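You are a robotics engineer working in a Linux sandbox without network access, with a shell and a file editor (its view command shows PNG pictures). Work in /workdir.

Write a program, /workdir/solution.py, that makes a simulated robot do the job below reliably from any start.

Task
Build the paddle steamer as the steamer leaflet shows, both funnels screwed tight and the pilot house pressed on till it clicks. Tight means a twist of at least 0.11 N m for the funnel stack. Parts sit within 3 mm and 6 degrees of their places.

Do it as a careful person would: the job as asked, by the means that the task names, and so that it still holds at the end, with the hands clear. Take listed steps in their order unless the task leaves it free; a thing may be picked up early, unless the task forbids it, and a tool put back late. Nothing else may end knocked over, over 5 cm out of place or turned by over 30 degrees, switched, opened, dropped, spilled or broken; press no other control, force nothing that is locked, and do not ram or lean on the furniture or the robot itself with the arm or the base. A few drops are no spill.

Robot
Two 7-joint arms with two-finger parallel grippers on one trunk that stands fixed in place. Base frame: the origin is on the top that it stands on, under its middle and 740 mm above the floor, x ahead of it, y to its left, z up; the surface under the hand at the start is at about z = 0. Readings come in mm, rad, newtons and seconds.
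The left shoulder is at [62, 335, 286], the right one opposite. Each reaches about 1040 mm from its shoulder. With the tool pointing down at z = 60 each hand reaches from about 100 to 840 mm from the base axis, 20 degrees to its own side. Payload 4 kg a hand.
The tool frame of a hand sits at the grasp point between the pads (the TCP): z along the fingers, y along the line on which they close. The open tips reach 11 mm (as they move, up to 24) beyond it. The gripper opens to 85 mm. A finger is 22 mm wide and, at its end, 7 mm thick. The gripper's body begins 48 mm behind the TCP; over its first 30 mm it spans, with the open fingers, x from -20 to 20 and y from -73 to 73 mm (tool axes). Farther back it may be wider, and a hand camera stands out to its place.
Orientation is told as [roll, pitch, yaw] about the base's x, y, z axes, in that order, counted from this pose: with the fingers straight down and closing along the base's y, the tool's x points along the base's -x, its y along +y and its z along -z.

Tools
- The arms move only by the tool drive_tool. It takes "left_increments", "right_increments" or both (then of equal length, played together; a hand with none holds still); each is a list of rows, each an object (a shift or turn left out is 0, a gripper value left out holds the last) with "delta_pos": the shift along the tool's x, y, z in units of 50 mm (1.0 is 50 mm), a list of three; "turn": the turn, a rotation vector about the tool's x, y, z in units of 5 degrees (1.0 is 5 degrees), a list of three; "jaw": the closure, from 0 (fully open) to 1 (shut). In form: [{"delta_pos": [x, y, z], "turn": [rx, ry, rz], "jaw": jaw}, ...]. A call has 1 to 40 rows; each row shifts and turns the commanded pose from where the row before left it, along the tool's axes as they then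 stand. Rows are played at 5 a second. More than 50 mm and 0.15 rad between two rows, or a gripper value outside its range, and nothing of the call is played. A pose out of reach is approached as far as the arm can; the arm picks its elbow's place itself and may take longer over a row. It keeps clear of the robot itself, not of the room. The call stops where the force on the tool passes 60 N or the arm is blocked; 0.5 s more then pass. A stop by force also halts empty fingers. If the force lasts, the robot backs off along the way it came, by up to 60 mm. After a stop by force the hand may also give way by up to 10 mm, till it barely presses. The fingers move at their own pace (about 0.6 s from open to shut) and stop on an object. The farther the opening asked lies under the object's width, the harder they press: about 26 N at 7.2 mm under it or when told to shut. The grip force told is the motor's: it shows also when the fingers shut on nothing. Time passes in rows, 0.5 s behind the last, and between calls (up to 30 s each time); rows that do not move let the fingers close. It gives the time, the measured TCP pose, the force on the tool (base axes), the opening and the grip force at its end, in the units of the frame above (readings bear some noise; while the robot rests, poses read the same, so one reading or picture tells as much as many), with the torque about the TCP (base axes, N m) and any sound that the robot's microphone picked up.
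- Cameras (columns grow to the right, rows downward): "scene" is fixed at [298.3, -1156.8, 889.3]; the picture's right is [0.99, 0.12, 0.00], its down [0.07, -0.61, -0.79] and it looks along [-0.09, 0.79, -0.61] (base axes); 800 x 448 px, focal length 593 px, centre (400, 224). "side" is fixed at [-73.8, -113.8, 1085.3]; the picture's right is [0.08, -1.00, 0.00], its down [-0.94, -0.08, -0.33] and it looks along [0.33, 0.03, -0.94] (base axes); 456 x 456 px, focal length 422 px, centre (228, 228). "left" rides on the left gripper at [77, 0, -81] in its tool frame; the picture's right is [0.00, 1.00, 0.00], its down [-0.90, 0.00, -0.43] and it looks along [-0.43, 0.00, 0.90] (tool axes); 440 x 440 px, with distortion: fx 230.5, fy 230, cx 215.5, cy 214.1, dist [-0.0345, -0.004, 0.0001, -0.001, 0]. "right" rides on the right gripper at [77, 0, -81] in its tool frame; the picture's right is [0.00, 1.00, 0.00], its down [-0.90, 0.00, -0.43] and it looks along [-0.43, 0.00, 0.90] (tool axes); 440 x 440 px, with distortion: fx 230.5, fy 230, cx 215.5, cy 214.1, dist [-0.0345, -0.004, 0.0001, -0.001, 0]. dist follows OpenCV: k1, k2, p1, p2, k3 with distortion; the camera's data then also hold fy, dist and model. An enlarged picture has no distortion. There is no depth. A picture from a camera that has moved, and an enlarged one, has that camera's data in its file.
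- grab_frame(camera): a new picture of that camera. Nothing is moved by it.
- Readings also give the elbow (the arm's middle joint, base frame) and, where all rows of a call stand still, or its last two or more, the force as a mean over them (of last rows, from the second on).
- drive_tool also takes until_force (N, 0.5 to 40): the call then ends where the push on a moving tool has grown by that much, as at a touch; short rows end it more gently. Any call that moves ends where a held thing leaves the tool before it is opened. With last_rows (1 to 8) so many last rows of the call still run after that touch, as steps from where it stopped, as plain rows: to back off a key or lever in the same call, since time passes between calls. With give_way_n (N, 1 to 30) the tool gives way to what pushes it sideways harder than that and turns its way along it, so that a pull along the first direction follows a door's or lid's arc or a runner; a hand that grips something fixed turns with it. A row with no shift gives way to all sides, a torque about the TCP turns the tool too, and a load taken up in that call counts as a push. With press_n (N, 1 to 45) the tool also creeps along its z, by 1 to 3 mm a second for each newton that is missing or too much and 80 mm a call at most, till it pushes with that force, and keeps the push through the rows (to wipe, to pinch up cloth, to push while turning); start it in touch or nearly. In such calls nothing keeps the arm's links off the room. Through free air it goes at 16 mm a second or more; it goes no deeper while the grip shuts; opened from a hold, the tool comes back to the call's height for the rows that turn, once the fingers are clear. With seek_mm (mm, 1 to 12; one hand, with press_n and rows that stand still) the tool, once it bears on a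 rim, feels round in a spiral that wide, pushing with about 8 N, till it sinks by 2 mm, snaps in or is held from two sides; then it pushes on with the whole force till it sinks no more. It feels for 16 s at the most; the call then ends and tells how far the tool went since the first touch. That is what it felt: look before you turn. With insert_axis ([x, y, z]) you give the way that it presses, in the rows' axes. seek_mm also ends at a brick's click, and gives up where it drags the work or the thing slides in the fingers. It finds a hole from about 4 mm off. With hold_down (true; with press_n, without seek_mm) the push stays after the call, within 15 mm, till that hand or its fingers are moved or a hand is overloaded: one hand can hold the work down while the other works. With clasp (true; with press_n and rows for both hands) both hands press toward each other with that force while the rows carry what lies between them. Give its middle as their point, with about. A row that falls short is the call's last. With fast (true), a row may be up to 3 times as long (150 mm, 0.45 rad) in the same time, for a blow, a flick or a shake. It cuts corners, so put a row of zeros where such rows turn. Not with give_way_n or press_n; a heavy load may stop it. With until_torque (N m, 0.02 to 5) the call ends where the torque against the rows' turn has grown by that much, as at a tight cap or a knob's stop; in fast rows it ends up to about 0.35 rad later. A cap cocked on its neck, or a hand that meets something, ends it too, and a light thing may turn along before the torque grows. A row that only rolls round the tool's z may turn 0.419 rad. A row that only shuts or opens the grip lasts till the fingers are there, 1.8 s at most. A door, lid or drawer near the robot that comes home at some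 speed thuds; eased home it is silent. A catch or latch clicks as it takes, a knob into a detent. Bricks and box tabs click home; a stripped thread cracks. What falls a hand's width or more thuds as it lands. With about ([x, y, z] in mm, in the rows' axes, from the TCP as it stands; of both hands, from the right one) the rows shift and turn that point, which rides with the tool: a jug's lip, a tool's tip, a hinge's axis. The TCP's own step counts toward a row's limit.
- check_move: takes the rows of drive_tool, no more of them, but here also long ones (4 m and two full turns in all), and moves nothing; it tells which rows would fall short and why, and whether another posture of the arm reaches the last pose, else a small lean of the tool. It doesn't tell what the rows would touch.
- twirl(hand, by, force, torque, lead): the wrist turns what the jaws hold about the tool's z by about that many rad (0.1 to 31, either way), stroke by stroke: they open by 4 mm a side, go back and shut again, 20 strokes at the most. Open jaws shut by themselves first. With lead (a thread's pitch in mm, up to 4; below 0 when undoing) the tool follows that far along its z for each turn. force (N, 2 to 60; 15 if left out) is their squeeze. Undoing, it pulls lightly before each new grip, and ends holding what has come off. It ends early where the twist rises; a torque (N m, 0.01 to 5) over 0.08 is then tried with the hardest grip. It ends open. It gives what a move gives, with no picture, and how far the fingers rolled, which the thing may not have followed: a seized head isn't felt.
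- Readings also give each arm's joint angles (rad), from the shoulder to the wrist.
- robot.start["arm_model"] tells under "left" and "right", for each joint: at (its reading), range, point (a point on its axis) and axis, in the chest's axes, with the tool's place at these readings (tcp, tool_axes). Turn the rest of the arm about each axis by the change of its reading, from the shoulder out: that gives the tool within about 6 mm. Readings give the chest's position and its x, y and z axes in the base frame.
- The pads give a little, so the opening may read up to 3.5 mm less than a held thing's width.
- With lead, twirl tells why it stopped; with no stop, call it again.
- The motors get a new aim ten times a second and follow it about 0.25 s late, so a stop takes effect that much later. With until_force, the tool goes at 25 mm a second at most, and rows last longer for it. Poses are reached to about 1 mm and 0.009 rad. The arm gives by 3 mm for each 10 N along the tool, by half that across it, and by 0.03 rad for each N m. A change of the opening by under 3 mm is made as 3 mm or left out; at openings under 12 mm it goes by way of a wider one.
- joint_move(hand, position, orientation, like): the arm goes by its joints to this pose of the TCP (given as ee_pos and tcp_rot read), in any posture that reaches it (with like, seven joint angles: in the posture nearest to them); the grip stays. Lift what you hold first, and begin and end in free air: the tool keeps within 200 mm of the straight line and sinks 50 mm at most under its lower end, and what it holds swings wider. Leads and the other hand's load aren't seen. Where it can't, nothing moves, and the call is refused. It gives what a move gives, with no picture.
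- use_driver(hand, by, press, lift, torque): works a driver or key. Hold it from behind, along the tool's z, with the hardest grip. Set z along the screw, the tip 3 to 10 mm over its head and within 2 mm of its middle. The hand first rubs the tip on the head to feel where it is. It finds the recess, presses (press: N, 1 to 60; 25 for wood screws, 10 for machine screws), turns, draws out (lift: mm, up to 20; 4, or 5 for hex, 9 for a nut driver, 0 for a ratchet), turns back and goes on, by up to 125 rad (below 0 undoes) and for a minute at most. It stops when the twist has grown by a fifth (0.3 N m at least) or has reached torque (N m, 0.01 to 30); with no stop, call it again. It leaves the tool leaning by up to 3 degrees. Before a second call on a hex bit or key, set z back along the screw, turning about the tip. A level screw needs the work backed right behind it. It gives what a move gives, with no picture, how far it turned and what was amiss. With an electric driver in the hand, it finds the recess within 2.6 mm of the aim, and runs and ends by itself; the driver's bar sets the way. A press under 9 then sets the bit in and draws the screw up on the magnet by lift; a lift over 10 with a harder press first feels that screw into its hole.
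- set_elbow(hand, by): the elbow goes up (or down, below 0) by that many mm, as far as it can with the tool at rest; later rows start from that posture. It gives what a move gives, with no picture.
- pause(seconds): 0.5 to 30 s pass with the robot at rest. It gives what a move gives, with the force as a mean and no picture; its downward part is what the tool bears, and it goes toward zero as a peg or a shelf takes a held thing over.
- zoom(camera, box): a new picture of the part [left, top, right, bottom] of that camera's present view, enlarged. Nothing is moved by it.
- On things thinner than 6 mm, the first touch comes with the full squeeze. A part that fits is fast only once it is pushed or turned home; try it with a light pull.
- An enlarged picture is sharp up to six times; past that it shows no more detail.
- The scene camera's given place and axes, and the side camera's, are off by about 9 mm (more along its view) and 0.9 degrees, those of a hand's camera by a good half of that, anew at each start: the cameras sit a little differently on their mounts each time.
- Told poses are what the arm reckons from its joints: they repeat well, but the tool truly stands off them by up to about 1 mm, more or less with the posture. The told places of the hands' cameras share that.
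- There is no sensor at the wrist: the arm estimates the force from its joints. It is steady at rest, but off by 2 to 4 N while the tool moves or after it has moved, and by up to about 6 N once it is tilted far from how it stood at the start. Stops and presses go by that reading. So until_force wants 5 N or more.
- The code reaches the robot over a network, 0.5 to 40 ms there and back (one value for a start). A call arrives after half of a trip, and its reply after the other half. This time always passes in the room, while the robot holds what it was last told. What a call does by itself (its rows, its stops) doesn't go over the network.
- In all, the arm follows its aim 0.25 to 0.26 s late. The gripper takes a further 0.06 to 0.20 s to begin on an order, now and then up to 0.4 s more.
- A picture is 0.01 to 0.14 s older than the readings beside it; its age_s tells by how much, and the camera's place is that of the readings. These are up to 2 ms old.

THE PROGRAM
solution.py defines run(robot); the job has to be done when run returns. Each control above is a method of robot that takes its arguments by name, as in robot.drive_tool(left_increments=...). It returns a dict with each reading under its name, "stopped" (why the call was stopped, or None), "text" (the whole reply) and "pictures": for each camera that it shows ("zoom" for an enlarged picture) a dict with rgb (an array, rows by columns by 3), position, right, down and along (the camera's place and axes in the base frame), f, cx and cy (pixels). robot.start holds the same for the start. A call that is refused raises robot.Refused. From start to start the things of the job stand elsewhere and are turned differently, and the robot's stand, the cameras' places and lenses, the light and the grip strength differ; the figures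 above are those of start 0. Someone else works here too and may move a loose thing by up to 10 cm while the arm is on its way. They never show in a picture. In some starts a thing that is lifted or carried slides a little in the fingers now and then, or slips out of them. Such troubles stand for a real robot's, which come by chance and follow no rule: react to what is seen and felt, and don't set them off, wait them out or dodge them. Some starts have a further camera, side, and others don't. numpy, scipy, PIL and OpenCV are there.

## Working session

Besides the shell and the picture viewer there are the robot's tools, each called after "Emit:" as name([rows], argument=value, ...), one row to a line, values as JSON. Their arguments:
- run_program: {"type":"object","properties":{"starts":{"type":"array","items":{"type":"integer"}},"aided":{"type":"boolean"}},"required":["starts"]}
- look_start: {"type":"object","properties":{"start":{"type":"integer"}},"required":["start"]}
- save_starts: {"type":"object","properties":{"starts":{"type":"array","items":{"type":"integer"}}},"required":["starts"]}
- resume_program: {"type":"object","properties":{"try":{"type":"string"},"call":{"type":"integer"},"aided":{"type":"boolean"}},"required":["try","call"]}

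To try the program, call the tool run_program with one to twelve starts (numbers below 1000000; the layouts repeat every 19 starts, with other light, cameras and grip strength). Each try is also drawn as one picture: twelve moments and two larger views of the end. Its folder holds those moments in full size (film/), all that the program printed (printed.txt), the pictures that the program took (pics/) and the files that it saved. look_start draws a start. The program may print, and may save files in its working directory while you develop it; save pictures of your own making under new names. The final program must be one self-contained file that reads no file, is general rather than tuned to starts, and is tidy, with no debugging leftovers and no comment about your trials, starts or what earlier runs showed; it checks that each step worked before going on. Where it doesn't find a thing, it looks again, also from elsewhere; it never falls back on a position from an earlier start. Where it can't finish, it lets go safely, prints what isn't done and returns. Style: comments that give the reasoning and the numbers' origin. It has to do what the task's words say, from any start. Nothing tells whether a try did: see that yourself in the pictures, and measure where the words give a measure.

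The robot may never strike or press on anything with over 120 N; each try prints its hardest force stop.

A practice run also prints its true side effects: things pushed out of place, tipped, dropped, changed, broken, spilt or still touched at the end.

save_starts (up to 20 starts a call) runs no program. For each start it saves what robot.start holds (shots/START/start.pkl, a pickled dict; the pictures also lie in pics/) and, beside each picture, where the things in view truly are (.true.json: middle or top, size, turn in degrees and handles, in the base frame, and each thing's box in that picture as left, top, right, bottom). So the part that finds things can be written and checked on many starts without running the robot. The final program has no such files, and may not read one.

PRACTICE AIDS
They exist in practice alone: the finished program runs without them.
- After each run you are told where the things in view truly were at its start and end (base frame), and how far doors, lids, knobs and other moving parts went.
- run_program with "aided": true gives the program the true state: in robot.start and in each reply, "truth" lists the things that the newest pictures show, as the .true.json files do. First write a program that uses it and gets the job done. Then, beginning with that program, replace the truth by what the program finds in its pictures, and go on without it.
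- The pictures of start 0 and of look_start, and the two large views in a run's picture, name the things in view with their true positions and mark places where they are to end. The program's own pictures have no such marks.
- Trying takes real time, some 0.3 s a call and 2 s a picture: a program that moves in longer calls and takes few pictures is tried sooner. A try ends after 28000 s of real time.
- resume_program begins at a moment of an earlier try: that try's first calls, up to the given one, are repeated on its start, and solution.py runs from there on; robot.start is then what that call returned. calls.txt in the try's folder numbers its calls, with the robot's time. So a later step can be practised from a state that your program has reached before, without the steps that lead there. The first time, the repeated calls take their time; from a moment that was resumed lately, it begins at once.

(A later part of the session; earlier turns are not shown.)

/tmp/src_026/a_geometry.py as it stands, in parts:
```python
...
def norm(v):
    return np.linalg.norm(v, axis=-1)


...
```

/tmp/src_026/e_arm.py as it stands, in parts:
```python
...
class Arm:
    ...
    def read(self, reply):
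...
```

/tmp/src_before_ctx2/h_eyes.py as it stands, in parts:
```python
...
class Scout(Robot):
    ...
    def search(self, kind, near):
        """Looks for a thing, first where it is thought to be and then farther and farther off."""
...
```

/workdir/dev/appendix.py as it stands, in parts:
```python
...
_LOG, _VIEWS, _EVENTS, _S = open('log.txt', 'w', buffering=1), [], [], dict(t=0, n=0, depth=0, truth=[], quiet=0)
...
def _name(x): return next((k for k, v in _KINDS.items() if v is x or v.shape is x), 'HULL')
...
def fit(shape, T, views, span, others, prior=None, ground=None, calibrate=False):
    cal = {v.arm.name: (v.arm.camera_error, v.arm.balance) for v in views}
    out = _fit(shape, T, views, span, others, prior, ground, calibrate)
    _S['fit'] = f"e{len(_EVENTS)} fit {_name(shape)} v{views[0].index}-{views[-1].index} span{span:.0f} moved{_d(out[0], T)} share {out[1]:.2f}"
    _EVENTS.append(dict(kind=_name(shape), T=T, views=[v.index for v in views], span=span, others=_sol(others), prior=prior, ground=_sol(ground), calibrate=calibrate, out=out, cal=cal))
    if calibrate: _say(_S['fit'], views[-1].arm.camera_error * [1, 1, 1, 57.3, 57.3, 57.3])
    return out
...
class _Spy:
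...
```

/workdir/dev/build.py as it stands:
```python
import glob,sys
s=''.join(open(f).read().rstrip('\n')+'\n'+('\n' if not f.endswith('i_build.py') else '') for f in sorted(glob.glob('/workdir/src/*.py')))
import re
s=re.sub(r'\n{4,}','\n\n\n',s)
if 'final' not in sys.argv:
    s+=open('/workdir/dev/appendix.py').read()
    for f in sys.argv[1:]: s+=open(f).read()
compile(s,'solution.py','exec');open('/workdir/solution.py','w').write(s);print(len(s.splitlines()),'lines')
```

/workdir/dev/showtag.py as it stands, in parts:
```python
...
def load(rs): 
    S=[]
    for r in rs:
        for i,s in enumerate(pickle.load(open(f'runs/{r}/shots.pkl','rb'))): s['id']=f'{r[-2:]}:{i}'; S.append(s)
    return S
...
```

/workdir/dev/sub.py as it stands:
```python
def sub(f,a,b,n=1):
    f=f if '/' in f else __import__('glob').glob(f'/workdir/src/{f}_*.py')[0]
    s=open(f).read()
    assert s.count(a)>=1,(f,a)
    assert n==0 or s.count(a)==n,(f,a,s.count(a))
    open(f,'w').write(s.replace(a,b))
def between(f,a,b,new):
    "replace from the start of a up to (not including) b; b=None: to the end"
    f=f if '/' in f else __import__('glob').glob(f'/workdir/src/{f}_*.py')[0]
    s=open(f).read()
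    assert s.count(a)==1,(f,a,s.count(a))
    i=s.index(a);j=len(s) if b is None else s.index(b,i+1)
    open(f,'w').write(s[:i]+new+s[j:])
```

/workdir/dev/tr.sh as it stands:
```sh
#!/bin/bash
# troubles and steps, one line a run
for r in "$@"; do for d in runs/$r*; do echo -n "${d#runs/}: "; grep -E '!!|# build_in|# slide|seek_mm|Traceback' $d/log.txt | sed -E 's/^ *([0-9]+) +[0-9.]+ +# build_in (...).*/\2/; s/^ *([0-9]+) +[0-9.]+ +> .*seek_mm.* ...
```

View /workdir/runs/026_start123/film.png

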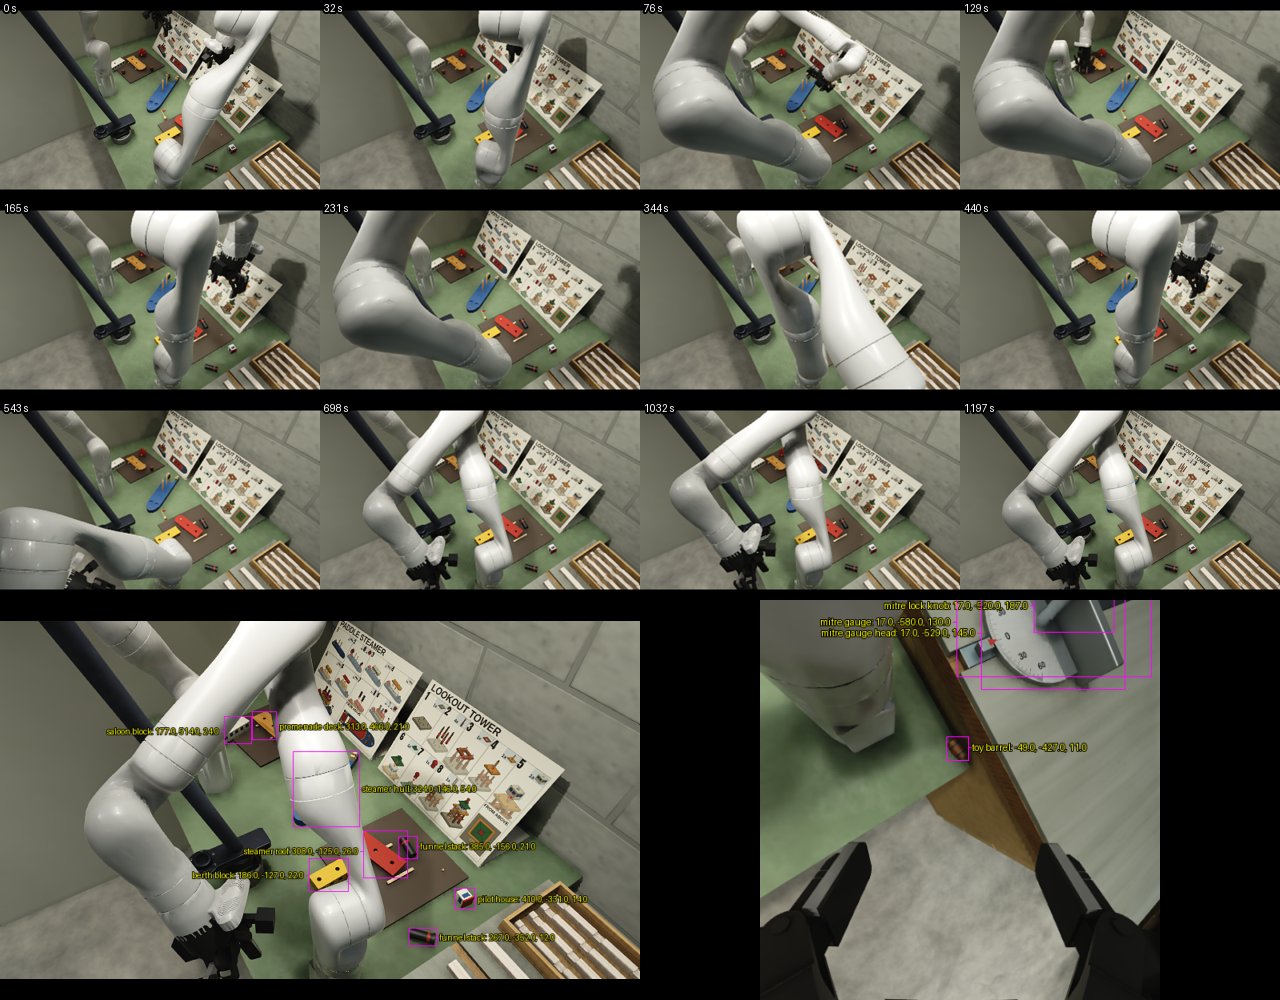

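```bash
cd /workdir && cat > dev/slips.py <<'E'
import glob,re,sys,numpy as np
rows=[]
for f in sorted(glob.glob('/workdir/runs/0*/log.txt')):
    L=open(f).read().split('\n')
    stress=any('!! stress' in l for l in L)
    for i,l in enumerate(L):
        m=re.search(r'!! \w+ Trouble the (.*) slipped out',l)
        if not m: continue
        prev=[x for x in L[:i] if re.match(r' *\d+ +[\d.]+ +> ',x)][-2:]
        forced=any('!! stress' in x for x in L[max(0,i-6):i+1])
        def pos(x):
            m=re.search(r'\[([-\d. e+]+)\] tilt',x); return np.array(m.group(1).split(),float) if m else None
        how=re.search(r'> (\w+)',prev[-1]).group(1)
        p1,p0=pos(prev[-1]),pos(prev[0])
        end=None
        for x in L[i:]:
            mm=re.search(r'# (?:plan|offset) (\w+)@\[([-\d. ]+)\]',x)
            if mm: end=np.array(mm.group(2).split(),float); break
        if p1 is None or p0 is None: continue
        if end is None: d=-1
        else:
            a,b=p0[:2],p1[:2]; t=np.clip((end[:2]-a)@(b-a)/(((b-a)**2).sum()+1e-9),0,1); d=np.linalg.norm(end[:2]-a-t*(b-a))
        rows.append((f.split('/')[3],m.group(1),how,forced,p0.round(),p1.round(),end,round(d)))
for r in rows:
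    if not r[3] and r[1] in ('barrel','funnel','paddle wheel','flagstaff'): print(*r)
import collections
print(collections.Counter((r[1],r[2]) for r in rows if not r[3]))
print(len(glob.glob('/workdir/runs/0*/log.txt')),'logs')
E
python3 dev/slips.py; cat dev/stress.py
```

```text
014_start2 paddle wheel drive False [426. 548.  57.] [427. 548. 131.] [427. 590.  33.] 42
018_start0 paddle wheel drive False [420. 280.  56.] [419. 279. 149.] [466. 127.  25.] 159
019_start1 paddle wheel joint False [384. 598. 165.] [418. 554. 166.] [396. 584.  24.] 1
021_start61 paddle wheel joint False [388. 557. 170.] [354. 144. 203.] [267. -21.  24.] 187
021_start61 flagstaff drive False [ 341. -354.   29.] [ 340. -354.   44.] [ 310. -322.   11.] 44
021_start73 paddle wheel drive False [459. 551.  57.] [458. 550. 155.] [385. 437.  33.] 134
022_start86 paddle wheel joint False [236.  24. 162.] [167.  19. 161.] [242. 327.  33.] 303
023_start101 flagstaff drive False [ 299. -293.   52.] [ 299. -294.  124.] [ 295. -284.   15.] 10
023_start103 paddle wheel joint False [443. 447. 173.] [434. 144. 169.] [431.  81.  24.] 63
023_start106 paddle wheel drive False [310. 440.  46.] [310. 440. 160.] [394. 460.  24.] 86
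023_start106 flagstaff drive False [ 201. -270.   51.] [ 201. -270.  150.] [ 186. -271.   14.] 15
023_start106 flagstaff joint False [ 203. -268.  204.] [287. -73. 341.] [261.  -6.   5.] 72
025_start117 funnel drive False [ 418. -401.   54.] [ 418. -401.  129.] [ 431. -395.   35.] 14
Counter({('berth block', 'drive'): 6, ('paddle wheel', 'drive'): 4, ('pilot house', 'joint'): 4, ('paddle wheel', 'joint'): 4, ('roof', 'drive'): 4, ('roof', 'joint'): 4, ('flagstaff', 'drive'): 3, ('berth block', 'joint'): 3, ('pilot house', 'drive'): 2, ('promenade deck', 'drive'): 2, ('saloon block', 'drive'): 1, ('saloon block', 'joint'): 1, ('flagstaff', 'joint'): 1, ('funnel', 'drive'): 1})
78 logs

# ---- development only: lets go of parts in mid-air, to practise the recovery ----
_D = dict(rng=None, todo={})
def _drop(self, arm):
    _say('!! stress DROP', _name(arm.held.kind), (arm.tool @ arm.grip)[:3, 3].round())
    _D['todo'].pop(arm.held.kind)
    self.jaws(arm, min(arm.width + 12, 85)); self.jaws(arm, 0)
_bi, _fo, _sw = Builder.build_in, Handler.fit_on, Robot.swing_to
def build_in(self, kind, seat):
    if _D['rng'] is None:
        r = _D['rng'] = np.random.default_rng(int(abs(self.hull.pose[:3, 3].sum()) * 1000))
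        for k in r.permutation([1, 2, 3, 4, 5, 7, 8])[:DROPS]:
            k = [BARREL, WHEEL, SALOON, DECK, BERTH, ROOF, FUNNEL, FLAGSTAFF, HOUSE][k]
            _D['todo'][k] = 'flip' if k in (ROOF, HOUSE, FUNNEL, SALOON, BERTH) and r.random() < FLIP else 'near' if r.random() < .75 else 'way'
    return _bi(self, kind, seat)
def fit_on(self, arm, seat):
    how, r, thing = _D['todo'].get(arm.held.kind), _D['rng'], arm.held
    if how == 'flip':
        _say('!! stress FLIP')
        with contextlib.suppress(NoWay):
            goals, costs = free_places(thing, [Z], self.standing(), self.room, self.arms)
            goals = np.concatenate([goals @ pose(axes=rot(arm.grip[1, :3], rad(a))) for a in (105, -105, 120, -120)])
            self.go(arm, risen(goals @ inverse(arm.grip), arm.balls, self.top), np.tile(costs, 4))
        _drop(self, arm)
    elif how:
        off = [r.uniform(-50, 50), r.uniform(-105, 105), 0]
        tools = self.hull.pose @ shifted(seat, off) @ thing.kind.seatings @ inverse(arm.grip); tools = risen(tools[tilt(tools) < 55], arm.balls, self.top)
        with contextlib.suppress(NoWay): self.go(arm, tools)
        _drop(self, arm)
    return _fo(self, arm, seat)
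def swing_to(self, arm, goal):
    if arm.held and _D['todo'].get(arm.held.kind) == 'way':
        _sw(self, arm, arm.joints + (goal - arm.joints) * _D['rng'].uniform(.1, .9)); _drop(self, arm)
    return _sw(self, arm, goal)
Builder.build_in, Handler.fit_on, Robot.swing_to = build_in, fit_on, swing_to
DROPS, FLIP = 4, .3
```

```bash
cd /workdir && python3 dev/build.py
```

```text
2367 lines
```

Emit:
resume_program(try="026_start123", call=74)

```text
start 123: the program ran to its end; ended at 146 s after 0 calls; force stops 0; side effects: none; picture: runs/028_start123/film.png
truly, at the start (base frame, mm): steamer hull middle [324.0, 146.0, 54.0], turned -148.0 degrees; saloon block middle [177.0, 514.0, 24.0], turned 17.0 degrees; promenade deck middle [313.0, 466.0, 21.0], turned -82.0 degrees; berth block middle [186.0, -127.0, 22.0], turned 2.0 degrees; steamer roof middle [308.0, -125.0, 26.0], turned 104.0 degrees; paddle wheel middle [397.0, 540.0, 33.0], turned 143.0 degrees; toy barrel middle [200.0, 422.0, 24.0], turned -40.0 degrees; toy barrel middle [371.0, 357.0, 24.0], turned 48.0 degrees; toy flagstaff middle [254.0, 6.0, 5.0], turned 168.0 degrees; funnel stack middle [267.0, -352.0, 12.0], turned 49.0 degrees; funnel stack middle [385.0, -156.0, 21.0], turned 179.0 degrees; pilot house middle [410.0, -331.0, 14.0], turned -8.0 degrees; tower leaflet middle [604.0, -75.0, 133.0], turned -90.0 degrees; fittings board middle [325.0, -165.0, 9.0], turned -90.0 degrees; steamer leaflet middle [604.0, 385.0, 133.0], turned -90.0 degrees; deck board middle [317.0, 469.0, 9.0], turned -82.0 degrees
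truly, at the end (base frame, mm): steamer hull middle [324.0, 146.0, 54.0], turned -148.0 degrees; saloon block middle [177.0, 514.0, 24.0], turned 17.0 degrees; promenade deck middle [313.0, 466.0, 21.0], turned -82.0 degrees; berth block middle [186.0, -127.0, 22.0], turned 2.0 degrees; steamer roof middle [308.0, -125.0, 26.0], turned 104.0 degrees; paddle wheel middle [397.0, 540.0, 33.0], turned 143.0 degrees; toy barrel middle [-49.0, -427.0, 11.0], turned -81.0 degrees; toy barrel middle [371.0, 357.0, 24.0], turned 48.0 degrees; toy flagstaff middle [254.0, 6.0, 5.0], turned 168.0 degrees; funnel stack middle [267.0, -352.0, 12.0], turned 49.0 degrees; funnel stack middle [385.0, -156.0, 21.0], turned 179.0 degrees; pilot house middle [410.0, -331.0, 14.0], turned -8.0 degrees; fittings board middle [325.0, -165.0, 9.0], turned -90.0 degrees; tower leaflet middle [604.0, -75.0, 133.0], turned -90.0 degrees
Traceback (most recent call last):
  File "solution.py", line 2362, in run
    try: _run(_Spy(robot))
         ~~~~^^^^^^^^^^^^^
  File "solution.py", line 2257, in run
    builder = Builder(robot)
  File "solution.py", line 1581, in __init__
    super().__init__(robot)
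    ~~~~~~~~~~~~~~~~^^^^^^^
  File "solution.py", line 1081, in __init__
    self.arms = [Arm(robot.start, name) for name in ("left", "right")]
                 ~~~^^^^^^^^^^^^^^^^^^^
  File "solution.py", line 930, in __init__
    lens = start["pictures"][name]
           ~~~~~~~~~~~~~~~~~^^^^^^
KeyError: 'left'
```

```bash
cd /workdir && python3 dev/build.py final && cmp solution.py dev/final_026.py && echo restored && ls -d runs/028* && bash dev/tr.sh 028
```

```text
2265 lines
restored
runs/028_start123
028_start123:    0    0.0 Traceback (most recent call last): 
```

Emit:
save_starts(starts=[123])

```text
shots/123: start.pkl, pics/000_scene.true.json, pics/000_right.true.json, pics/000_left.true.json, pics/000_side.true.json
```

```bash
cd /workdir && ls dev shots | head -80
```

```text
dev:
appendix.py
base0.py
base1.py
build.py
cal.pkl
collect.py
ev.py
explore_lib.py
final_026.py
gr.py
grall.sh
gv.py
gw.py
handview.py
kin.py
kin0.py
lg.sh
lib.py
list.py
m1.py
m2.pkl
m2.py
m3.pkl
m3.py
m4.py
m5.py
meas.py
meas_models.py
merits.py
mont.py
ortho.py
peg.py
pix.npy
rect.py
refind.py
seats.sh
showsurvey.py
showtag.py
slips.py
stress.py
sub.py
t1.py
t2.py
t3.py
t4.py
t5.py
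t6.py
t7.py
tg.py
tr.sh
why.py
worlds.pkl
x1.py
x2.py

shots:
0
1
10
11
12
123
13
14
15
16
17
18
2
3
4
5
6
7
8
9
```

```bash
cd /workdir && cat > dev/mkresume.py <<'E'
"mkresume.py START: writes dev/resume.py, a hook that supplies the arm model on a resumed try"
import pickle,sys,numpy as np
s=pickle.load(open(f'/workdir/shots/{sys.argv[1]}/start.pkl','rb'))
def plain(x):
    if isinstance(x,dict): return {k:plain(v) for k,v in x.items()}
    if isinstance(x,(list,tuple,np.ndarray)): return [plain(v) for v in x]
    return x.item() if isinstance(x,np.generic) else x
d=plain({k:s[k] for k in ('arm_model','chest position')})
d['pictures']={n:dict(f=float(s['pictures'][n]['f']),cx=float(s['pictures'][n]['cx']),cy=float(s['pictures'][n]['cy']),rgb=' '*len(s['pictures'][n]['rgb'])) for n in ('left','right')}
open('/workdir/dev/resume.py','w').write(f'''
_START = {d!r}
_spy_init = _Spy.__init__
def _spy_resumed(s, robot):
    _spy_init(s, robot)
    s.start = {{**robot.pause(seconds=0.5), **_START}}
_Spy.__init__ = _spy_resumed
''')
E
python3 dev/mkresume.py 123 && python3 dev/build.py dev/resume.py
```

```text
2374 lines
```

Emit:
resume_program(try="026_start123", call=74)

```text
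start 123: the program ran to its end; ended at 328 s after 93 calls; force stops 0; side effects: none; picture: runs/030_start123/film.png
truly, at the start (base frame, mm): steamer hull middle [324.0, 146.0, 54.0], turned -148.0 degrees; saloon block middle [177.0, 514.0, 24.0], turned 17.0 degrees; promenade deck middle [313.0, 466.0, 21.0], turned -82.0 degrees; berth block middle [186.0, -127.0, 22.0], turned 2.0 degrees; steamer roof middle [308.0, -125.0, 26.0], turned 104.0 degrees; paddle wheel middle [397.0, 540.0, 33.0], turned 143.0 degrees; toy barrel middle [200.0, 422.0, 24.0], turned -40.0 degrees; toy barrel middle [371.0, 357.0, 24.0], turned 48.0 degrees; toy flagstaff middle [254.0, 6.0, 5.0], turned 168.0 degrees; funnel stack middle [267.0, -352.0, 12.0], turned 49.0 degrees; funnel stack middle [385.0, -156.0, 21.0], turned 179.0 degrees; pilot house middle [410.0, -331.0, 14.0], turned -8.0 degrees; tower leaflet middle [604.0, -75.0, 133.0], turned -90.0 degrees; fittings board middle [325.0, -165.0, 9.0], turned -90.0 degrees; steamer leaflet middle [604.0, 385.0, 133.0], turned -90.0 degrees; deck board middle [317.0, 469.0, 9.0], turned -82.0 degrees
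truly, at the end (base frame, mm): steamer hull middle [324.0, 146.0, 54.0], turned -148.0 degrees; saloon block middle [177.0, 514.0, 24.0], turned 17.0 degrees; promenade deck middle [313.0, 466.0, 21.0], turned -82.0 degrees; berth block middle [186.0, -127.0, 22.0], turned 2.0 degrees; steamer roof middle [308.0, -125.0, 26.0], turned 104.0 degrees; paddle wheel middle [397.0, 540.0, 33.0], turned 143.0 degrees; toy barrel middle [371.0, 357.0, 24.0], turned 48.0 degrees; toy flagstaff middle [254.0, 6.0, 5.0], turned 168.0 degrees; funnel stack middle [267.0, -352.0, 12.0], turned 49.0 degrees; funnel stack middle [385.0, -156.0, 21.0], turned 179.0 degrees; pilot house middle [410.0, -331.0, 14.0], turned -8.0 degrees
Stopped: list index out of range. Not built in: barrel, barrel, paddle wheel, saloon block, promenade deck, berth block, roof, funnel, funnel, flagstaff, pilot house.
```

```bash
cd /workdir && python3 dev/build.py final && cmp solution.py dev/final_026.py && echo restored && W=2500 bash dev/tr.sh 029
```

```text
2265 lines
restored
029*: grep: runs/029*/log.txt: No such file or directory
```

```bash
cd /workdir && cmp solution.py dev/final_026.py && echo tidy && ls -d runs/029* runs/030*; grep -v '~' runs/030_start123/log.txt | grep -v ' fit ' | tail -50 | cut -c1-230
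```

```text
tidy
runs/030_start123
  57  221.6 e118 find ROOF [ 307.4 -124.1   25. ] [ 307.  -124.1   16.5] zyz[ 9.5  2.7 94.7] merit=1.33
  57  221.6 e148 find WHEEL [397.2 539.8  32.3] [397.2 539.8  32.3] zyz[ -8.1   0.8 151.2] merit=1.20
  57  221.6 e161 find TRAY [ 323.7 -164.1    8.7] [ 323.7 -164.1   -0.3] zyz[-159.9    0.1   69.9] merit=1.35
  57  221.6 e174 find TRAY [318.3 468.2   9.8] [318.3 468.2   0.8] zyz[116.4   0.1 -18.2] merit=1.34
  57  221.6 e208 find HOUSE [ 409.6 -330.8   13.6] [ 411.7 -316.    12.5] zyz[ -97.9   86.  -180. ] merit=1.29
  57  221.6 e248 find FUNNEL [ 384.8 -155.5   20.6] [ 380.5 -181.6   19.5] zyz[ 80.5  87.7 180. ] merit=1.28
  57  221.6 e290 find FUNNEL [ 266.3 -351.1   11.1] [ 249.2 -330.9   10.1] zyz[-49.7  87.7 180. ] merit=1.27
  57  221.6 e530 find BARREL [371.5 356.3  23.8] [371.5 356.3  23.8] zyz[ 104.6    0.  -160.2] merit=0.99
  57  221.6 e689 find BARREL None
  57  221.6 e806 find FLAGSTAFF [253.3   7.3   5. ] [238.3 -25.2   8.3] zyz[78.9 94.6 92.7] merit=1.15
  57  221.6 # regain BARREL@[300.  -0.   0.] 1
  58  256.7  > joint l 0  [351.2 317.5 701.7] tilt52 gap85.0/0 F[-1.2  0.3 -0.5] M[-0.22 -0.64  0.17]   | 
  59  257.9  > joint l 0  [302.9 328.7 758.7] tilt59 gap85.0/0 F[-0.4  0.7 -0.5] M[ 0.03 -0.32  0.17]   | 
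  60  260.5  > joint r 0  [373.5 -41.6 294.9] tilt10 gap85.0/0 F[ 1.  -0.6  0. ] M[0.29 0.12 0.01]   | 
  61  261.5  > joint r 0  [338.3 -27.4 244.2] tilt10 gap85.0/0 F[ 0.5 -0.9  0.2] M[0.2  0.11 0.04]   | 
  63  263.5  > joint r 0  [272.   38.2 244.1] tilt11 gap85.0/0 F[-0.5 -0.8  0.1] M[ 0.16 -0.16  0.05]   | 
  64  263.5  e853 find BARREL None
  65  267.5  > joint r 0  [ 386.  -261.3  674.4] tilt47 gap85.0/0 F[-2.1 -0.9 -1.5] M[ 0.31 -0.16  0.1 ]   | 
  66  268.9  > joint r 0  [ 302.6 -328.8  758.4] tilt60 gap85.0/0 F[-1.4 -0.1  0.4] M[0.32 0.21 0.18]   | 
  67  271.2  > joint l 0  [329.7 410.1 369.5] tilt0 gap85.0/0 F[0.3 1.  0.4] M[0.01 0.02 0.11]   | 
  70  273.5  > joint l 0  [329.7 269.7 370.2] tilt0 gap85.0/0 F[-0.2  0.7 -0.4] M[-0.2  -0.05  0.19]   | 
  73  275.5  > joint l 0  [329.9 129.5 369.6] tilt0 gap85.0/0 F[-0.5  0.7 -1.3] M[ 0.03 -0.15  0.02]   | 
  76  278.1  > joint l 0  [302.5 329.6 758.6] tilt60 gap85.0/0 F[-0.8 -0.8 -0.4] M[ 0.01 -0.52  0.44]   | 
  77  280.4  > joint r 0  [ 329.9 -369.9  369.6] tilt0 gap85.0/0 F[-0.2 -1.   0.4] M[ 0.18 -0.05  0.15]   | 
  80  282.6  > joint r 0  [ 329.9 -234.2  369.7] tilt0 gap85.0/0 F[ 1.8 -0.3  0.6] M[ 0.02  0.17 -0.13]   | 
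  83  284.6  > joint r 0  [329.8 -99.3 369.6] tilt0 gap85.0/0 F[-0.4  0.1  1.1] M[0.09 0.02 0.03]   | 
  85  284.6  e1050 find BARREL None
  86  317.4  > joint r 0  [ 303.1 -328.7  758.6] tilt60 gap85.0/0 F[-2.  -0.9 -0.2] M[0.22 0.05 0.14]   | 
  87  320.5  > joint l 0  [428.4  82.3 244.4] tilt11 gap85.0/0 F[ 0.5  1.1 -1. ] M[-0.08  0.15  0.28]   | 
  89  322.5  > joint l 0  [362.5  16.8 244.4] tilt10 gap85.0/0 F[-0.8  0.3 -1. ] M[-0.05 -0.12  0.03]   | 
  90  322.5  !! regain IndexError list index out of range s0 Traceback (most recent call last):
  File "solution.py", line 2342, in g
    try: out = f(self, *a, **k)
  File "solution.py", line 1755, in regain
    merit, T = find(kind, views, others, self.room, self.rng)
  File "solution.py", line 2308, in find
    merit, T = out = _find(kind, views, known, room, rng)
  File "solution.py", line 1370, in find
    poses.append(tumbled(shape, poses[0], views, others, rng))
  File "solution.py", line 1347, in tumbled
    return max((fit(shape, start, near, 7, others, belief(start, 10, 0.5)) for start in starts), key=lambda f: f[1])[0]
  File "solution.py", line 1347, in <genexpr>
    return max((fit(shape, start, near, 7, others, belief(start, 10, 0.5)) for start in starts), key=lambda f: f[1])[0]
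  File "solution.py", line 2297, in fit
IndexError: list index out of range

  90  322.5 # clear_away
  91  326.7  > joint l 0  [350.3 307.8 720.1] tilt54 gap85.0/0 F[-0.8 -0.2 -0.4] M[-0.12 -0.42  0.37]   | 
  92  327.7  > joint l 0  [302.9 329.5 758.5] tilt60 gap85.0/0 F[-1.4  0.6 -0.2] M[-0.2  -0.43  0.27]   | 
  92  327.7 keys ['text', 'chest axes', 't', 'chest position', 'pictures', 'stopped'] cpu 202.094926245ls: cannot access 'runs/029*': No such file or directory
```

```bash
cd /workdir && cat src/d_vision.py
```

```text
# ----------------------------------------------------------------------------------------------
# Vision. Colours tell roughly where a part lies; its edges then give its pose to tenths of a mm.
# ----------------------------------------------------------------------------------------------

# Each camera is balanced so that the table looks like TABLE_RGB. Then every paint keeps to these ranges
# of hue (degrees), saturation and value; paints that look different in the shade have a second row.
TABLE_RGB = np.array([110, 125, 95])
PAINT_RANGES = [(TABLE, 75, 106, 0.14, 0.5, 25, 400), (BOARD, 22, 36, 0.15, 0.38, 42, 168),
                (BLUE, 180, 230, 0.17, 2, 12, 400), (RED, -10, 12.5, 0.33, 2, 25, 400), (RED, -10, 21, 0.4, 2, 14, 56),
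                (WHITE, -99, 400, -1, 0.14, 135, 400), (WHITE, 34, 74, 0.08, 0.42, 35, 150),
                (WOOD, 28, 50, 0.38, 0.7, 35, 200), (WOOD, 29, 54, 0.14, 0.5, 155, 400),
                (ORANGE, 26, 40, 0.52, 2, 30, 400), (BROWN, 13, 28, 0.37, 0.8, 16, 185),
                (YELLOW, 41, 68, 0.36, 2, 100, 400), (YELLOW, 26, 50, 0.62, 2, 30, 160),
                (BLACK, -99, 400, -1, 0.12, 1, 140), (BLACK, -99, 400, -1, 0.36, 1, 42),
                (PANE, 180, 260, 0.1, 2, 1, 400), (PANE, -99, 400, -1, 2, 1, 55)]
OPPONENT = np.array([[0.33, 0.33, 0.33], [0.9, -0.9, 0], [0.45, 0.45, -0.9]], np.float32)


def paint_shares(rgb):
    """For each pixel and each paint, from 0 to 1, how well the one matches the other."""
    hue, saturation, value = cv2.split(cv2.cvtColor(rgb.astype(np.float32), cv2.COLOR_RGB2HSV))
    hue, value = (hue + 60) % 360 - 60, np.log(value + 2)
    shares = np.zeros((PANE + 1, *hue.shape), np.float32)
    for paint, h0, h1, s0, s1, v0, v1 in PAINT_RANGES:
        inside = np.minimum.reduce([(hue - h0) / 4, (h1 - hue) / 4, (saturation - s0) / 0.04, (s1 - saturation) / 0.04,
                                    (value - np.log(v0)) / 0.15, (np.log(v1) - value) / 0.15])
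        shares[paint] = np.maximum(shares[paint], np.clip(inside + 0.5, 0, 1))
    return np.moveaxis(shares, 0, -1)


def colour_balance(views):
    """The gains that give the table, the largest green thing in these views, its standard colour."""
    rgb = np.concatenate([view.rgb[::3, ::3].reshape(-1, 3) for view in views]).astype(np.float32)
    hue, saturation, value = cv2.cvtColor(rgb[None], cv2.COLOR_RGB2HSV)[0].T
    green = (hue > 62) & (hue < 160) & (saturation > 0.12) & (value > 35)
    if green.mean() < 0.03:
        raise Trouble("the table is not in view")
    gains = TABLE_RGB / np.median(rgb[green], 0)
    return TABLE_RGB / np.median(rgb[paint_shares(rgb[None] * gains)[0, :, TABLE] > 0.5], 0)


# Measured edge points: where they are predicted, the directions across them, how far off they were found (mm),
# their weights, mm per pixel, whether the direction leads out of the outline (1) or into it (-1), and the light.
Edges = collections.namedtuple("Edges", "points directions offsets weights scale side light")


class View:
    """An enlarged picture from a hand's camera. screen: the robot, and whatever it holds."""

    def __init__(self, arm, picture, screen):
        self.arm, self.tool = arm, arm.tool
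        axes = Rotation.from_matrix(np.c_[picture["right"], picture["down"], picture["along"]]).as_matrix()
        self.told = pose(picture["position"], axes)
        self.focal, self.centre = picture["f"], np.array([picture["cx"], picture["cy"]]) - 0.5
        self.rgb = picture["rgb"]
        self.size = np.array(self.rgb.shape[1::-1])
        self.screen = screen
        self.slip = np.zeros(6)  # how far the tool stands off its told pose; set by a fit

    @property
    def camera(self):
        return nudged(self.tool, self.slip) @ inverse(self.tool) @ self.told @ nudged(np.eye(4), self.arm.camera_error)

    def smooth(self):
        return cv2.GaussianBlur(self.rgb.astype(np.float32), (0, 0), 0.8)

    def paints(self):
        """At half size. Burnt-out white is kept white."""
        return paint_shares(np.minimum(self.smooth[::2, ::2] * self.arm.balance, 255 * self.arm.balance.min()))

    def project(self, points):
        """Pixels and depths."""
        p = apply(inverse(self.camera), points)
        return p[..., :2] / np.maximum(p[..., 2:], 1) * self.focal + self.centre, p[..., 2]

    def shows(self, pixels, border=0):
        return ((pixels > border) & (pixels < self.size - 1 - border)).all(-1)

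    def cells(self, pixels):
        """Rows and columns in the half-size maps."""
        cells = np.clip(pixels / 2 + 0.5, 0, (self.size - 1) // 2).astype(int)
        return cells[..., 1], cells[..., 0]

    def on_level(self, pixels, height):
        """Where the rays through the pixels reach a height."""
        camera = self.camera
        rays = (pixels - self.centre) / self.focal @ camera[:3, :2].T + camera[:3, 2]
        return camera[:3, 3] + rays * ((height - camera[2, 3]) / np.minimum(rays[..., 2], -0.1))[..., None]

    def unexplained(self, things, colours, room, level):
        """Where, at half size, the view is free down to a level, and no piece of these things and colours shows."""
        grid = np.stack(np.meshgrid(*[np.arange(2.5, size, 6) for size in self.size]), -1)
        covered = (self.screen + room).hide(self.camera[:3, 3], self.on_level(grid, level))
        covered = cv2.dilate(covered.astype(np.uint8), np.ones((3, 3), np.uint8))
        covered = cv2.resize(covered, self.paints.shape[1::-1], interpolation=cv2.INTER_NEAREST)
        for thing in things:
            for colour, corners in thing.kind.shape.outlines:
                pixels, depths = self.project(apply(thing.pose, corners))
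                if colour in colours and depths.min() > 20:
                    cv2.fillConvexPoly(covered, cv2.convexHull(np.round(pixels * 2).astype(np.int32)), 1, shift=2)
        return cv2.dilate(covered, np.ones((3, 3), np.uint8)) == 0

    def edges(self, shape, T, span, others):
        """Looks up to span mm to either side of the shape's predicted edges for steps in colour."""
        camera = self.camera
        eye = camera[:3, 3]
        points, tangents, outward, colours = shape.contour(apply(inverse(T), eye[None])[0])
        points, tangents = apply(T, points), tangents @ T[:3, :3].T
        pixels, depths = self.project(points)
        along, scale = self.project(points + 0.1 * tangents)[0] - pixels, depths / self.focal
        keep = (depths > 30) & self.shows(pixels, 6) & (norm(along) * scale > 0.03)
        keep[keep] = ~(others + self.screen).near(eye, points[keep]).hide(eye, points[keep])
        if keep.sum() < 5:
            return None
        points, pixels, along, scale = points[keep], pixels[keep], unit(along[keep]), scale[keep]
        across = along[:, ::-1] * [1, -1]
        directions = np.c_[across, -(across * (pixels - self.centre)).sum(1) / self.focal] @ camera[:3, :3].T
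        reach = int(max(3, span / np.median(scale)))
        steps = np.arange(-reach - 3, reach + 4)
        places = pixels[:, None] + steps[:, None] * across[:, None]
        profile = sum(cv2.remap(self.smooth, (places + k * along[:, None]).astype(np.float32), None, cv2.INTER_LINEAR,
                                borderMode=cv2.BORDER_REPLICATE) for k in (-2, 0, 2)) @ OPPONENT.T / 3
        slope = norm(profile[:, 3:-1] - profile[:, 1:-3])
        peaks = (slope[:, 1:-1] >= slope[:, 2:]) & (slope[:, 1:-1] > slope[:, :-2])
        # An edge of the outline is trusted more if the part's own paint ends there.
        paint = self.paints[(*self.cells(places), colours[keep, None])]
        side = np.sign((outward[keep] @ T[:3, :3].T * directions).sum(1))
        trust, steps = np.maximum((paint[:, :-6] - paint[:, 6:]) * side[:, None], 0), steps[3:-3]
        nearness = np.exp(-0.5 * (steps / (0.6 * reach)) ** 2)
        best = (np.minimum(slope[:, 1:-1], 25) * peaks * nearness * (0.5 + trust)).argmax(1)
        rows = np.arange(len(points))
        before, peak, after = (slope[rows, best + k] for k in range(3))
        offsets = steps[best] + 0.5 * (before - after) / np.minimum(before - 2 * peak + after, -1e-6)
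        # The grain makes steps of up to 2 levels; soft shadows make more where it is brighter.
        found, light = peaks[rows, best], profile[:, reach:reach + 7, 0].max(1)
        weights = np.clip((peak - 2 - light / 70) / (3 + light / 20), 0, 1) * found
        weights *= 0.3 + trust[rows, best] if span > 1.5 else 1
        return Edges(points, directions, offsets * scale * found, weights, scale, side, light)


def belief(T, shift, turn, axes=np.eye(3)):
    """A pose known beforehand, to so many mm along and so many rad about the axes."""
    rows = np.kron(np.eye(2), axes.T) / np.r_[shift * np.ones(3), turn * np.ones(3)][:, None]
    return T, rows.T @ rows


def fit(shape, T, views, span, others, prior=None, ground=None, calibrate=False):
    """Moves a pose till the shape's edges lie on those in the views (Gauss-Newton), searching span mm wide at
    first and less as it settles. Told tool poses are off by about 0.4 mm (1.5 between the arms), so all but the
    last may give by that much: the result is then in step with the hand as it stands. With ground, it is to
    touch those solids; with calibrate, the camera's mount is fitted too.
    Gives the pose and the share of the predicted edges that were found within about a pixel or 0.4 mm;
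    those missing in deep shadow count for little."""
    if not views:
        return T, 0.0
    arm = views[-1].arm
    slack = {id(view.tool): [0.4, 0.0007] if view.arm is arm else [1.5, 0.002] for view in reversed(views)}
    stations, loose = list(slack), np.repeat(list(slack.values()), 3)
    slips, share = np.zeros((len(stations), 6)), 0.0
    loose[:6] *= 1 if calibrate else 1e-3
    stiffness = 1 / np.r_[[30] * 3, [0.5] * 3, np.repeat([5, 0.01], 3) * (1 if calibrate else 1e-5), loose] ** 2
    for _ in range(40):
        normal = np.diag(stiffness)
        pull = -stiffness * np.r_[np.zeros(6), arm.camera_error * calibrate, slips.ravel()]
        if prior:
            normal[:6, :6] += prior[1]
            pull[:6] += prior[1] @ difference(prior[0], T)
        corners = apply(T, shape.corners)
        hits, moves, floor = [], [], corners[:, 2].min()
        if ground:
            gaps = ground.clearance(corners[::3], reach=25)
            row, gap = np.r_[Z, np.cross(corners[::3][gaps.argmin()] - T[:3, 3], Z)], gaps.min()
            row = row / np.hypot(1, max(gap, 0) / 4)  # it may lie on something unknown, but never in something
            normal[:6, :6] += np.outer(row, row)
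            pull[:6] -= row * gap * row[2]
        for view in views:
            station = stations.index(id(view.tool))
            view.slip = slips[station]
            found, camera = view.edges(shape, T, span, others), view.camera
            view.slip = np.zeros(6)
            if found is None:
                continue
            points, directions, offsets, weights, scale, side, light = found
            hit = np.clip(1.5 - np.abs(offsets) / np.maximum(scale, 0.4), 0, 1) * (weights > 0.2)
            hits.append([hit.sum(), np.maximum(hit, np.clip(light / 20 - 0.5, 0.25, 1)).sum()])
            rows = np.zeros((len(points), len(pull)))
            rows[:, :6] = np.c_[directions, np.cross(points - T[:3, 3], directions)]
            rows[:, 6:9] = -directions @ camera[:3, :3]
            rows[:, 9:12] = -np.cross(points - camera[:3, 3], directions) @ camera[:3, :3]
            rows[:, 12 + 6 * station:][:, :6] = -np.c_[directions, np.cross(points - view.tool[:3, 3], directions)]
            # Neighbouring points err alike, so a view counts as 24 points at most. Edges at a thing's foot
            # count less, as they run into its shadow.
            width = np.maximum(span / 3, 0.5 * scale)
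            weights = weights / (1 + (offsets / width) ** 2) / (0.1 ** 2 + (0.4 * scale) ** 2)
            weights *= min(1, 24 / len(points)) * np.where((points[:, 2] < floor + 1.5) & (floor < 20), 0.3, 1)
            moves.append(rows)
            # Blur and glare make a whole outline look a little too large or small, which must not pass for
            # a change of distance: as much of the offsets as such a swelling explains is taken out.
            give = weights * side / (weights @ side ** 2 + 1 / (0.08 ** 2 + (0.25 * scale.mean()) ** 2))
            weighted = (rows - np.outer(side, give @ rows)).T * weights
            normal += weighted @ rows
            pull += weighted @ offsets
        if not hits:
            return T, 0.0
        step = np.linalg.solve(normal, pull).reshape(-1, 6)
        T, slips, share = nudged(T, step[0]), slips + step[2:], np.divide(*np.sum(hits, 0))
        arm.camera_error = arm.camera_error + step[1] * calibrate
        moved = np.abs(np.concatenate(moves) @ step.ravel()).mean()
        if span < 1 and moved < 0.02:
            break
        if span >= 1 and moved < span / 25:
            span *= 0.6
    return T, share


def paint_match(shape, poses, views, masks, count=110):
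    """For each pose the area (mm2, summed over the views) whose paint matches, less the area that doesn't
    (the table or a board in its place counts fully against)."""
    score, cumulated = np.zeros(len(poses)), np.cumsum(shape.areas)
    picked = np.searchsorted(cumulated, (np.arange(count) * 0.618034 % 1) * cumulated[-1])
    for view, mask in zip(views, masks):
        pixels, depths = view.project(apply(poses, shape.middle[None]))
        rows = np.flatnonzero(view.shows(pixels[:, 0], -shape.radius * view.focal / np.maximum(depths, 50)))
        pixels, depths = view.project(apply(poses[rows], shape.points[picked]))
        eyes = np.einsum("nij,ni->nj", poses[rows, :3, :3], view.camera[:3, 3] - poses[rows, :3, 3])
        facing = np.maximum((unit(eyes[:, None] - shape.points[picked]) * shape.normals[picked]).sum(-1), 0)
        cells = view.cells(pixels)
        area = facing * view.shows(pixels) * mask[cells] * cumulated[-1] / count
        match = view.paints[(*cells, shape.colours[picked])]
        against = 0.4 + 0.6 * np.maximum(view.paints[(*cells, TABLE)], view.paints[(*cells, BOARD)])
        score[rows] += (area * (match - (1 - match) * against)).sum(1)
    return score


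def paint_seen(shape, T, views, others):
    """By paint, the area of a shape that is in plain sight in the views, and how much of that matches."""
    points, normals = apply(T, shape.points + 0.3 * shape.normals), shape.normals @ T[:3, :3].T
    seen, matched = np.zeros((2, PANE + 1))
    for view in views:
        eye, (pixels, depths) = view.camera[:3, 3], view.project(points)
        area = shape.areas * np.maximum((unit(eye - points) * normals).sum(1), 0) * view.shows(pixels) * (depths > 20)
        facing = points[area > 0]
        area[area > 0] *= ~(others + view.screen + shape.core.at(T)).near(eye, facing).hide(eye, facing)
        seen += np.bincount(shape.colours, area, PANE + 1)
        matched += np.bincount(shape.colours, area * view.paints[(*view.cells(pixels), shape.colours)], PANE + 1)
    return seen, matched


def guesses(kind, views, masks, rng, count=4000):
    """Random resting poses, each with one spot of the kind's main colour on a pixel of that colour."""
    shape, found = kind.shape, []
    lit = [np.argwhere(mask & (view.paints[..., kind.colour] > 0.6))[:, ::-1] * 2.0 for view, mask in zip(views, masks)]
    total = sum(map(len, lit))
    rests = np.array([swing(up, Z) for ups in kind.rests for up in ups])
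    floors = (rests @ shape.corners.T)[:, 2].min(1)
    for view, pixels in zip(views, lit):
        n = count * len(pixels) // max(total, 1)
        rest = rng.integers(len(rests), size=n) * (rng.random(n) < 0.8)
        axes = rot(Z, rng.uniform(0, 2 * np.pi, n)) @ rests[rest]
        # It lies on the table, a board or a board's rails, or now and then on something higher.
        height = np.where(rng.random(n) < 0.9, rng.choice(LEVELS, n, p=[0.24, 0.48, 0.24, 0.04]),
                          rng.uniform(0, 100, n)) - floors[rest]
        weights = shape.areas * (shape.colours == kind.colour)
        spots = rng.choice(len(weights), (n, 3), p=weights / weights.sum())
        spots = spots[np.arange(n), (shape.normals[spots] * axes[:, None, 2]).sum(-1).argmax(1)]  # facing up
        spots = np.einsum("nij,nj->ni", axes, shape.points[spots])
        if n:
            found.append(pose(view.on_level(rng.choice(pixels, n), height + spots[:, 2]) - spots, axes))
    return np.concatenate(found) if found else np.zeros((0, 4, 4))


def climb(shape, poses, judge, rng, rounds=9):
    """Improves the best poses by random small changes; gives a few that differ from each other."""
    scores, middle = judge(poses), pose(shape.middle)
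    for k in range(rounds + 1):
        order, kept = np.argsort(-scores)[:400], []
        marks = apply(poses[order], shape.middle + np.array([X, -X, Z]) * shape.radius / 2)
        while len(order) and len(kept) < max(5, 40 * 0.75 ** k):
            kept.append(order[0])
            apart = norm(marks - marks[0]).max(1) > 0.3 * shape.radius
            order, marks = order[apart], marks[apart]
        poses, scores = poses[kept], scores[kept]
        if k == rounds:
            return poses[scores > 0.3 * max(scores[0], 0)]
        size = 0.22 * shape.radius * 0.8 ** k * rng.uniform(0.2, 1, (len(poses), 36, 1))
        steps = rng.normal(size=(len(poses), 36, 6)) * size * np.r_[1, 1, 0.5, np.array([0.7, 0.7, 1.5]) / shape.radius]
        parents = np.repeat(poses, 36, 0)
        children = nudged(parents @ middle, steps.reshape(-1, 6)) @ inverse(middle)
        poses, scores = np.concatenate([poses, children]), np.concatenate([scores, judge(children)])
```

```bash
cd /workdir && python3 - <<'E'
import sys; sys.path.insert(0,'dev')
from sub import sub
sub('dev/appendix.py',"""    _S['fit'] = f"e{len(_EVENTS)} fit {_name(shape)} v{views[0].index}-{views[-1].index} span""","""    _S['fit'] = f"e{len(_EVENTS)} fit {_name(shape)} v{views[0].index if views else ''}-{views[-1].index if views else ''} span""")
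E
python3 dev/build.py dev/resume.py
```

```text
2374 lines
```

Emit:
resume_program(try="026_start123", call=74)

```text
start 123: the program ran to its end; ended at 1918 s after 475 calls; force stops 0; side effects: none; picture: runs/031_start123/film.png
truly, at the start (base frame, mm): steamer hull middle [324.0, 146.0, 54.0], turned -148.0 degrees; saloon block middle [177.0, 514.0, 24.0], turned 17.0 degrees; promenade deck middle [313.0, 466.0, 21.0], turned -82.0 degrees; berth block middle [186.0, -127.0, 22.0], turned 2.0 degrees; steamer roof middle [308.0, -125.0, 26.0], turned 104.0 degrees; paddle wheel middle [397.0, 540.0, 33.0], turned 143.0 degrees; toy barrel middle [200.0, 422.0, 24.0], turned -40.0 degrees; toy barrel middle [371.0, 357.0, 24.0], turned 48.0 degrees; toy flagstaff middle [254.0, 6.0, 5.0], turned 168.0 degrees; funnel stack middle [267.0, -352.0, 12.0], turned 49.0 degrees; funnel stack middle [385.0, -156.0, 21.0], turned 179.0 degrees; pilot house middle [410.0, -331.0, 14.0], turned -8.0 degrees; tower leaflet middle [604.0, -75.0, 133.0], turned -90.0 degrees; fittings board middle [325.0, -165.0, 9.0], turned -90.0 degrees; steamer leaflet middle [604.0, 385.0, 133.0], turned -90.0 degrees; deck board middle [317.0, 469.0, 9.0], turned -82.0 degrees
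truly, at the end (base frame, mm): steamer hull middle [324.0, 146.0, 54.0], turned -148.0 degrees; saloon block middle [177.0, 514.0, 24.0], turned 17.0 degrees; promenade deck middle [313.0, 466.0, 21.0], turned -82.0 degrees; berth block middle [186.0, -127.0, 22.0], turned 2.0 degrees; steamer roof middle [308.0, -125.0, 26.0], turned 104.0 degrees; paddle wheel middle [397.0, 540.0, 33.0], turned 143.0 degrees; toy barrel middle [-49.0, -427.0, 11.0], turned -81.0 degrees; toy barrel middle [242.0, 77.0, 33.0], turned -65.0 degrees; toy flagstaff middle [254.0, 6.0, 5.0], turned 168.0 degrees; funnel stack middle [267.0, -352.0, 12.0], turned 49.0 degrees; funnel stack middle [385.0, -156.0, 21.0], turned 179.0 degrees; pilot house middle [410.0, -331.0, 14.0], turned -8.0 degrees; mitre lock knob middle [17.0, -520.0, 187.0], turned to -0.0 degrees (shut 0.0, open 120.0); mitre gauge head middle [17.0, -529.0, 145.0], turned to -0.0 degrees (shut 0.0, open 60.0); mitre gauge middle [17.0, -580.0, 130.0], turned -90.0 degrees; shortest rough log middle [125.0, -540.0, 137.0], turned -90.0 degrees
truly, parts that move: mitre lock knob turns from 0 (shut) to 120 (open) degrees: -0 at the start, -0 to -0 on the way, -0 at the end; mitre gauge head turns from 0 (shut) to 60 (open) degrees: -0 at the start, -0 to -0 on the way, -0 at the end
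Stopped: the barrel could not be built in. Not built in: barrel, paddle wheel, saloon block, promenade deck, berth block, roof, funnel, funnel, flagstaff, pilot house.
```

```bash
cd /workdir && python3 dev/build.py final && cmp solution.py dev/final_026.py && echo restored && d=$(ls -d runs/0* | tail -1) && echo $d && W=2500 bash dev/tr.sh ${d#runs/}
```

```text
2265 lines
restored
runs/031_start123
031_start123: BAR [139 reach: right arm has no free way s0 ] [139 regain: right arm has no free way s1 ] BAR [185 plan: noroom s2 ] [228 plan: noroom s3 ] [271 SLIDE] [271 reach: right arm has no free way s4 ] [276 SLIDE] [279 reach: left arm can't get there s5 ] [320 plan: noroom s6 ] [330 regain: right arm has no free way s7 ] [336 regain: right arm has no free way s8 ] [342 regain: right arm has no free way s9 ] [348 regain: right arm has no free way s10 ] [354 regain: right arm has no free way s11 ] [360 regain: right arm has no free way s12 ] [366 regain: right arm has no free way s13 ] [372 regain: right arm has no free way s14 ] [378 regain: right arm has no free way s15 ] [384 regain: right arm has no free way s16 ] [390 regain: right arm has no free way s17 ] [396 regain: right arm has no free way s18 ] [402 regain: right arm has no free way s19 ] [408 regain: right arm has no free way s20 ] [414 regain: right arm has no free way s21 ] [420 regain: right arm has no free way s22 ] [426 regain: right arm has no free way s23 ] [432 regain: right arm has no free way s24 ] [438 regain: right arm has no free way s25 ] [444 regain: right arm has no free way s26 ] [450 regain: right arm has no free way s27 ] [456 regain: right arm has no free way s28 ] [462 regain: right arm has no free way s29 ] [468 regain: right arm has no free way s30 ] [474 regain: right arm has no free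 way s31 ]  474 1917.9  !! build_in Hopeless the barrel could not be built in s32  
```

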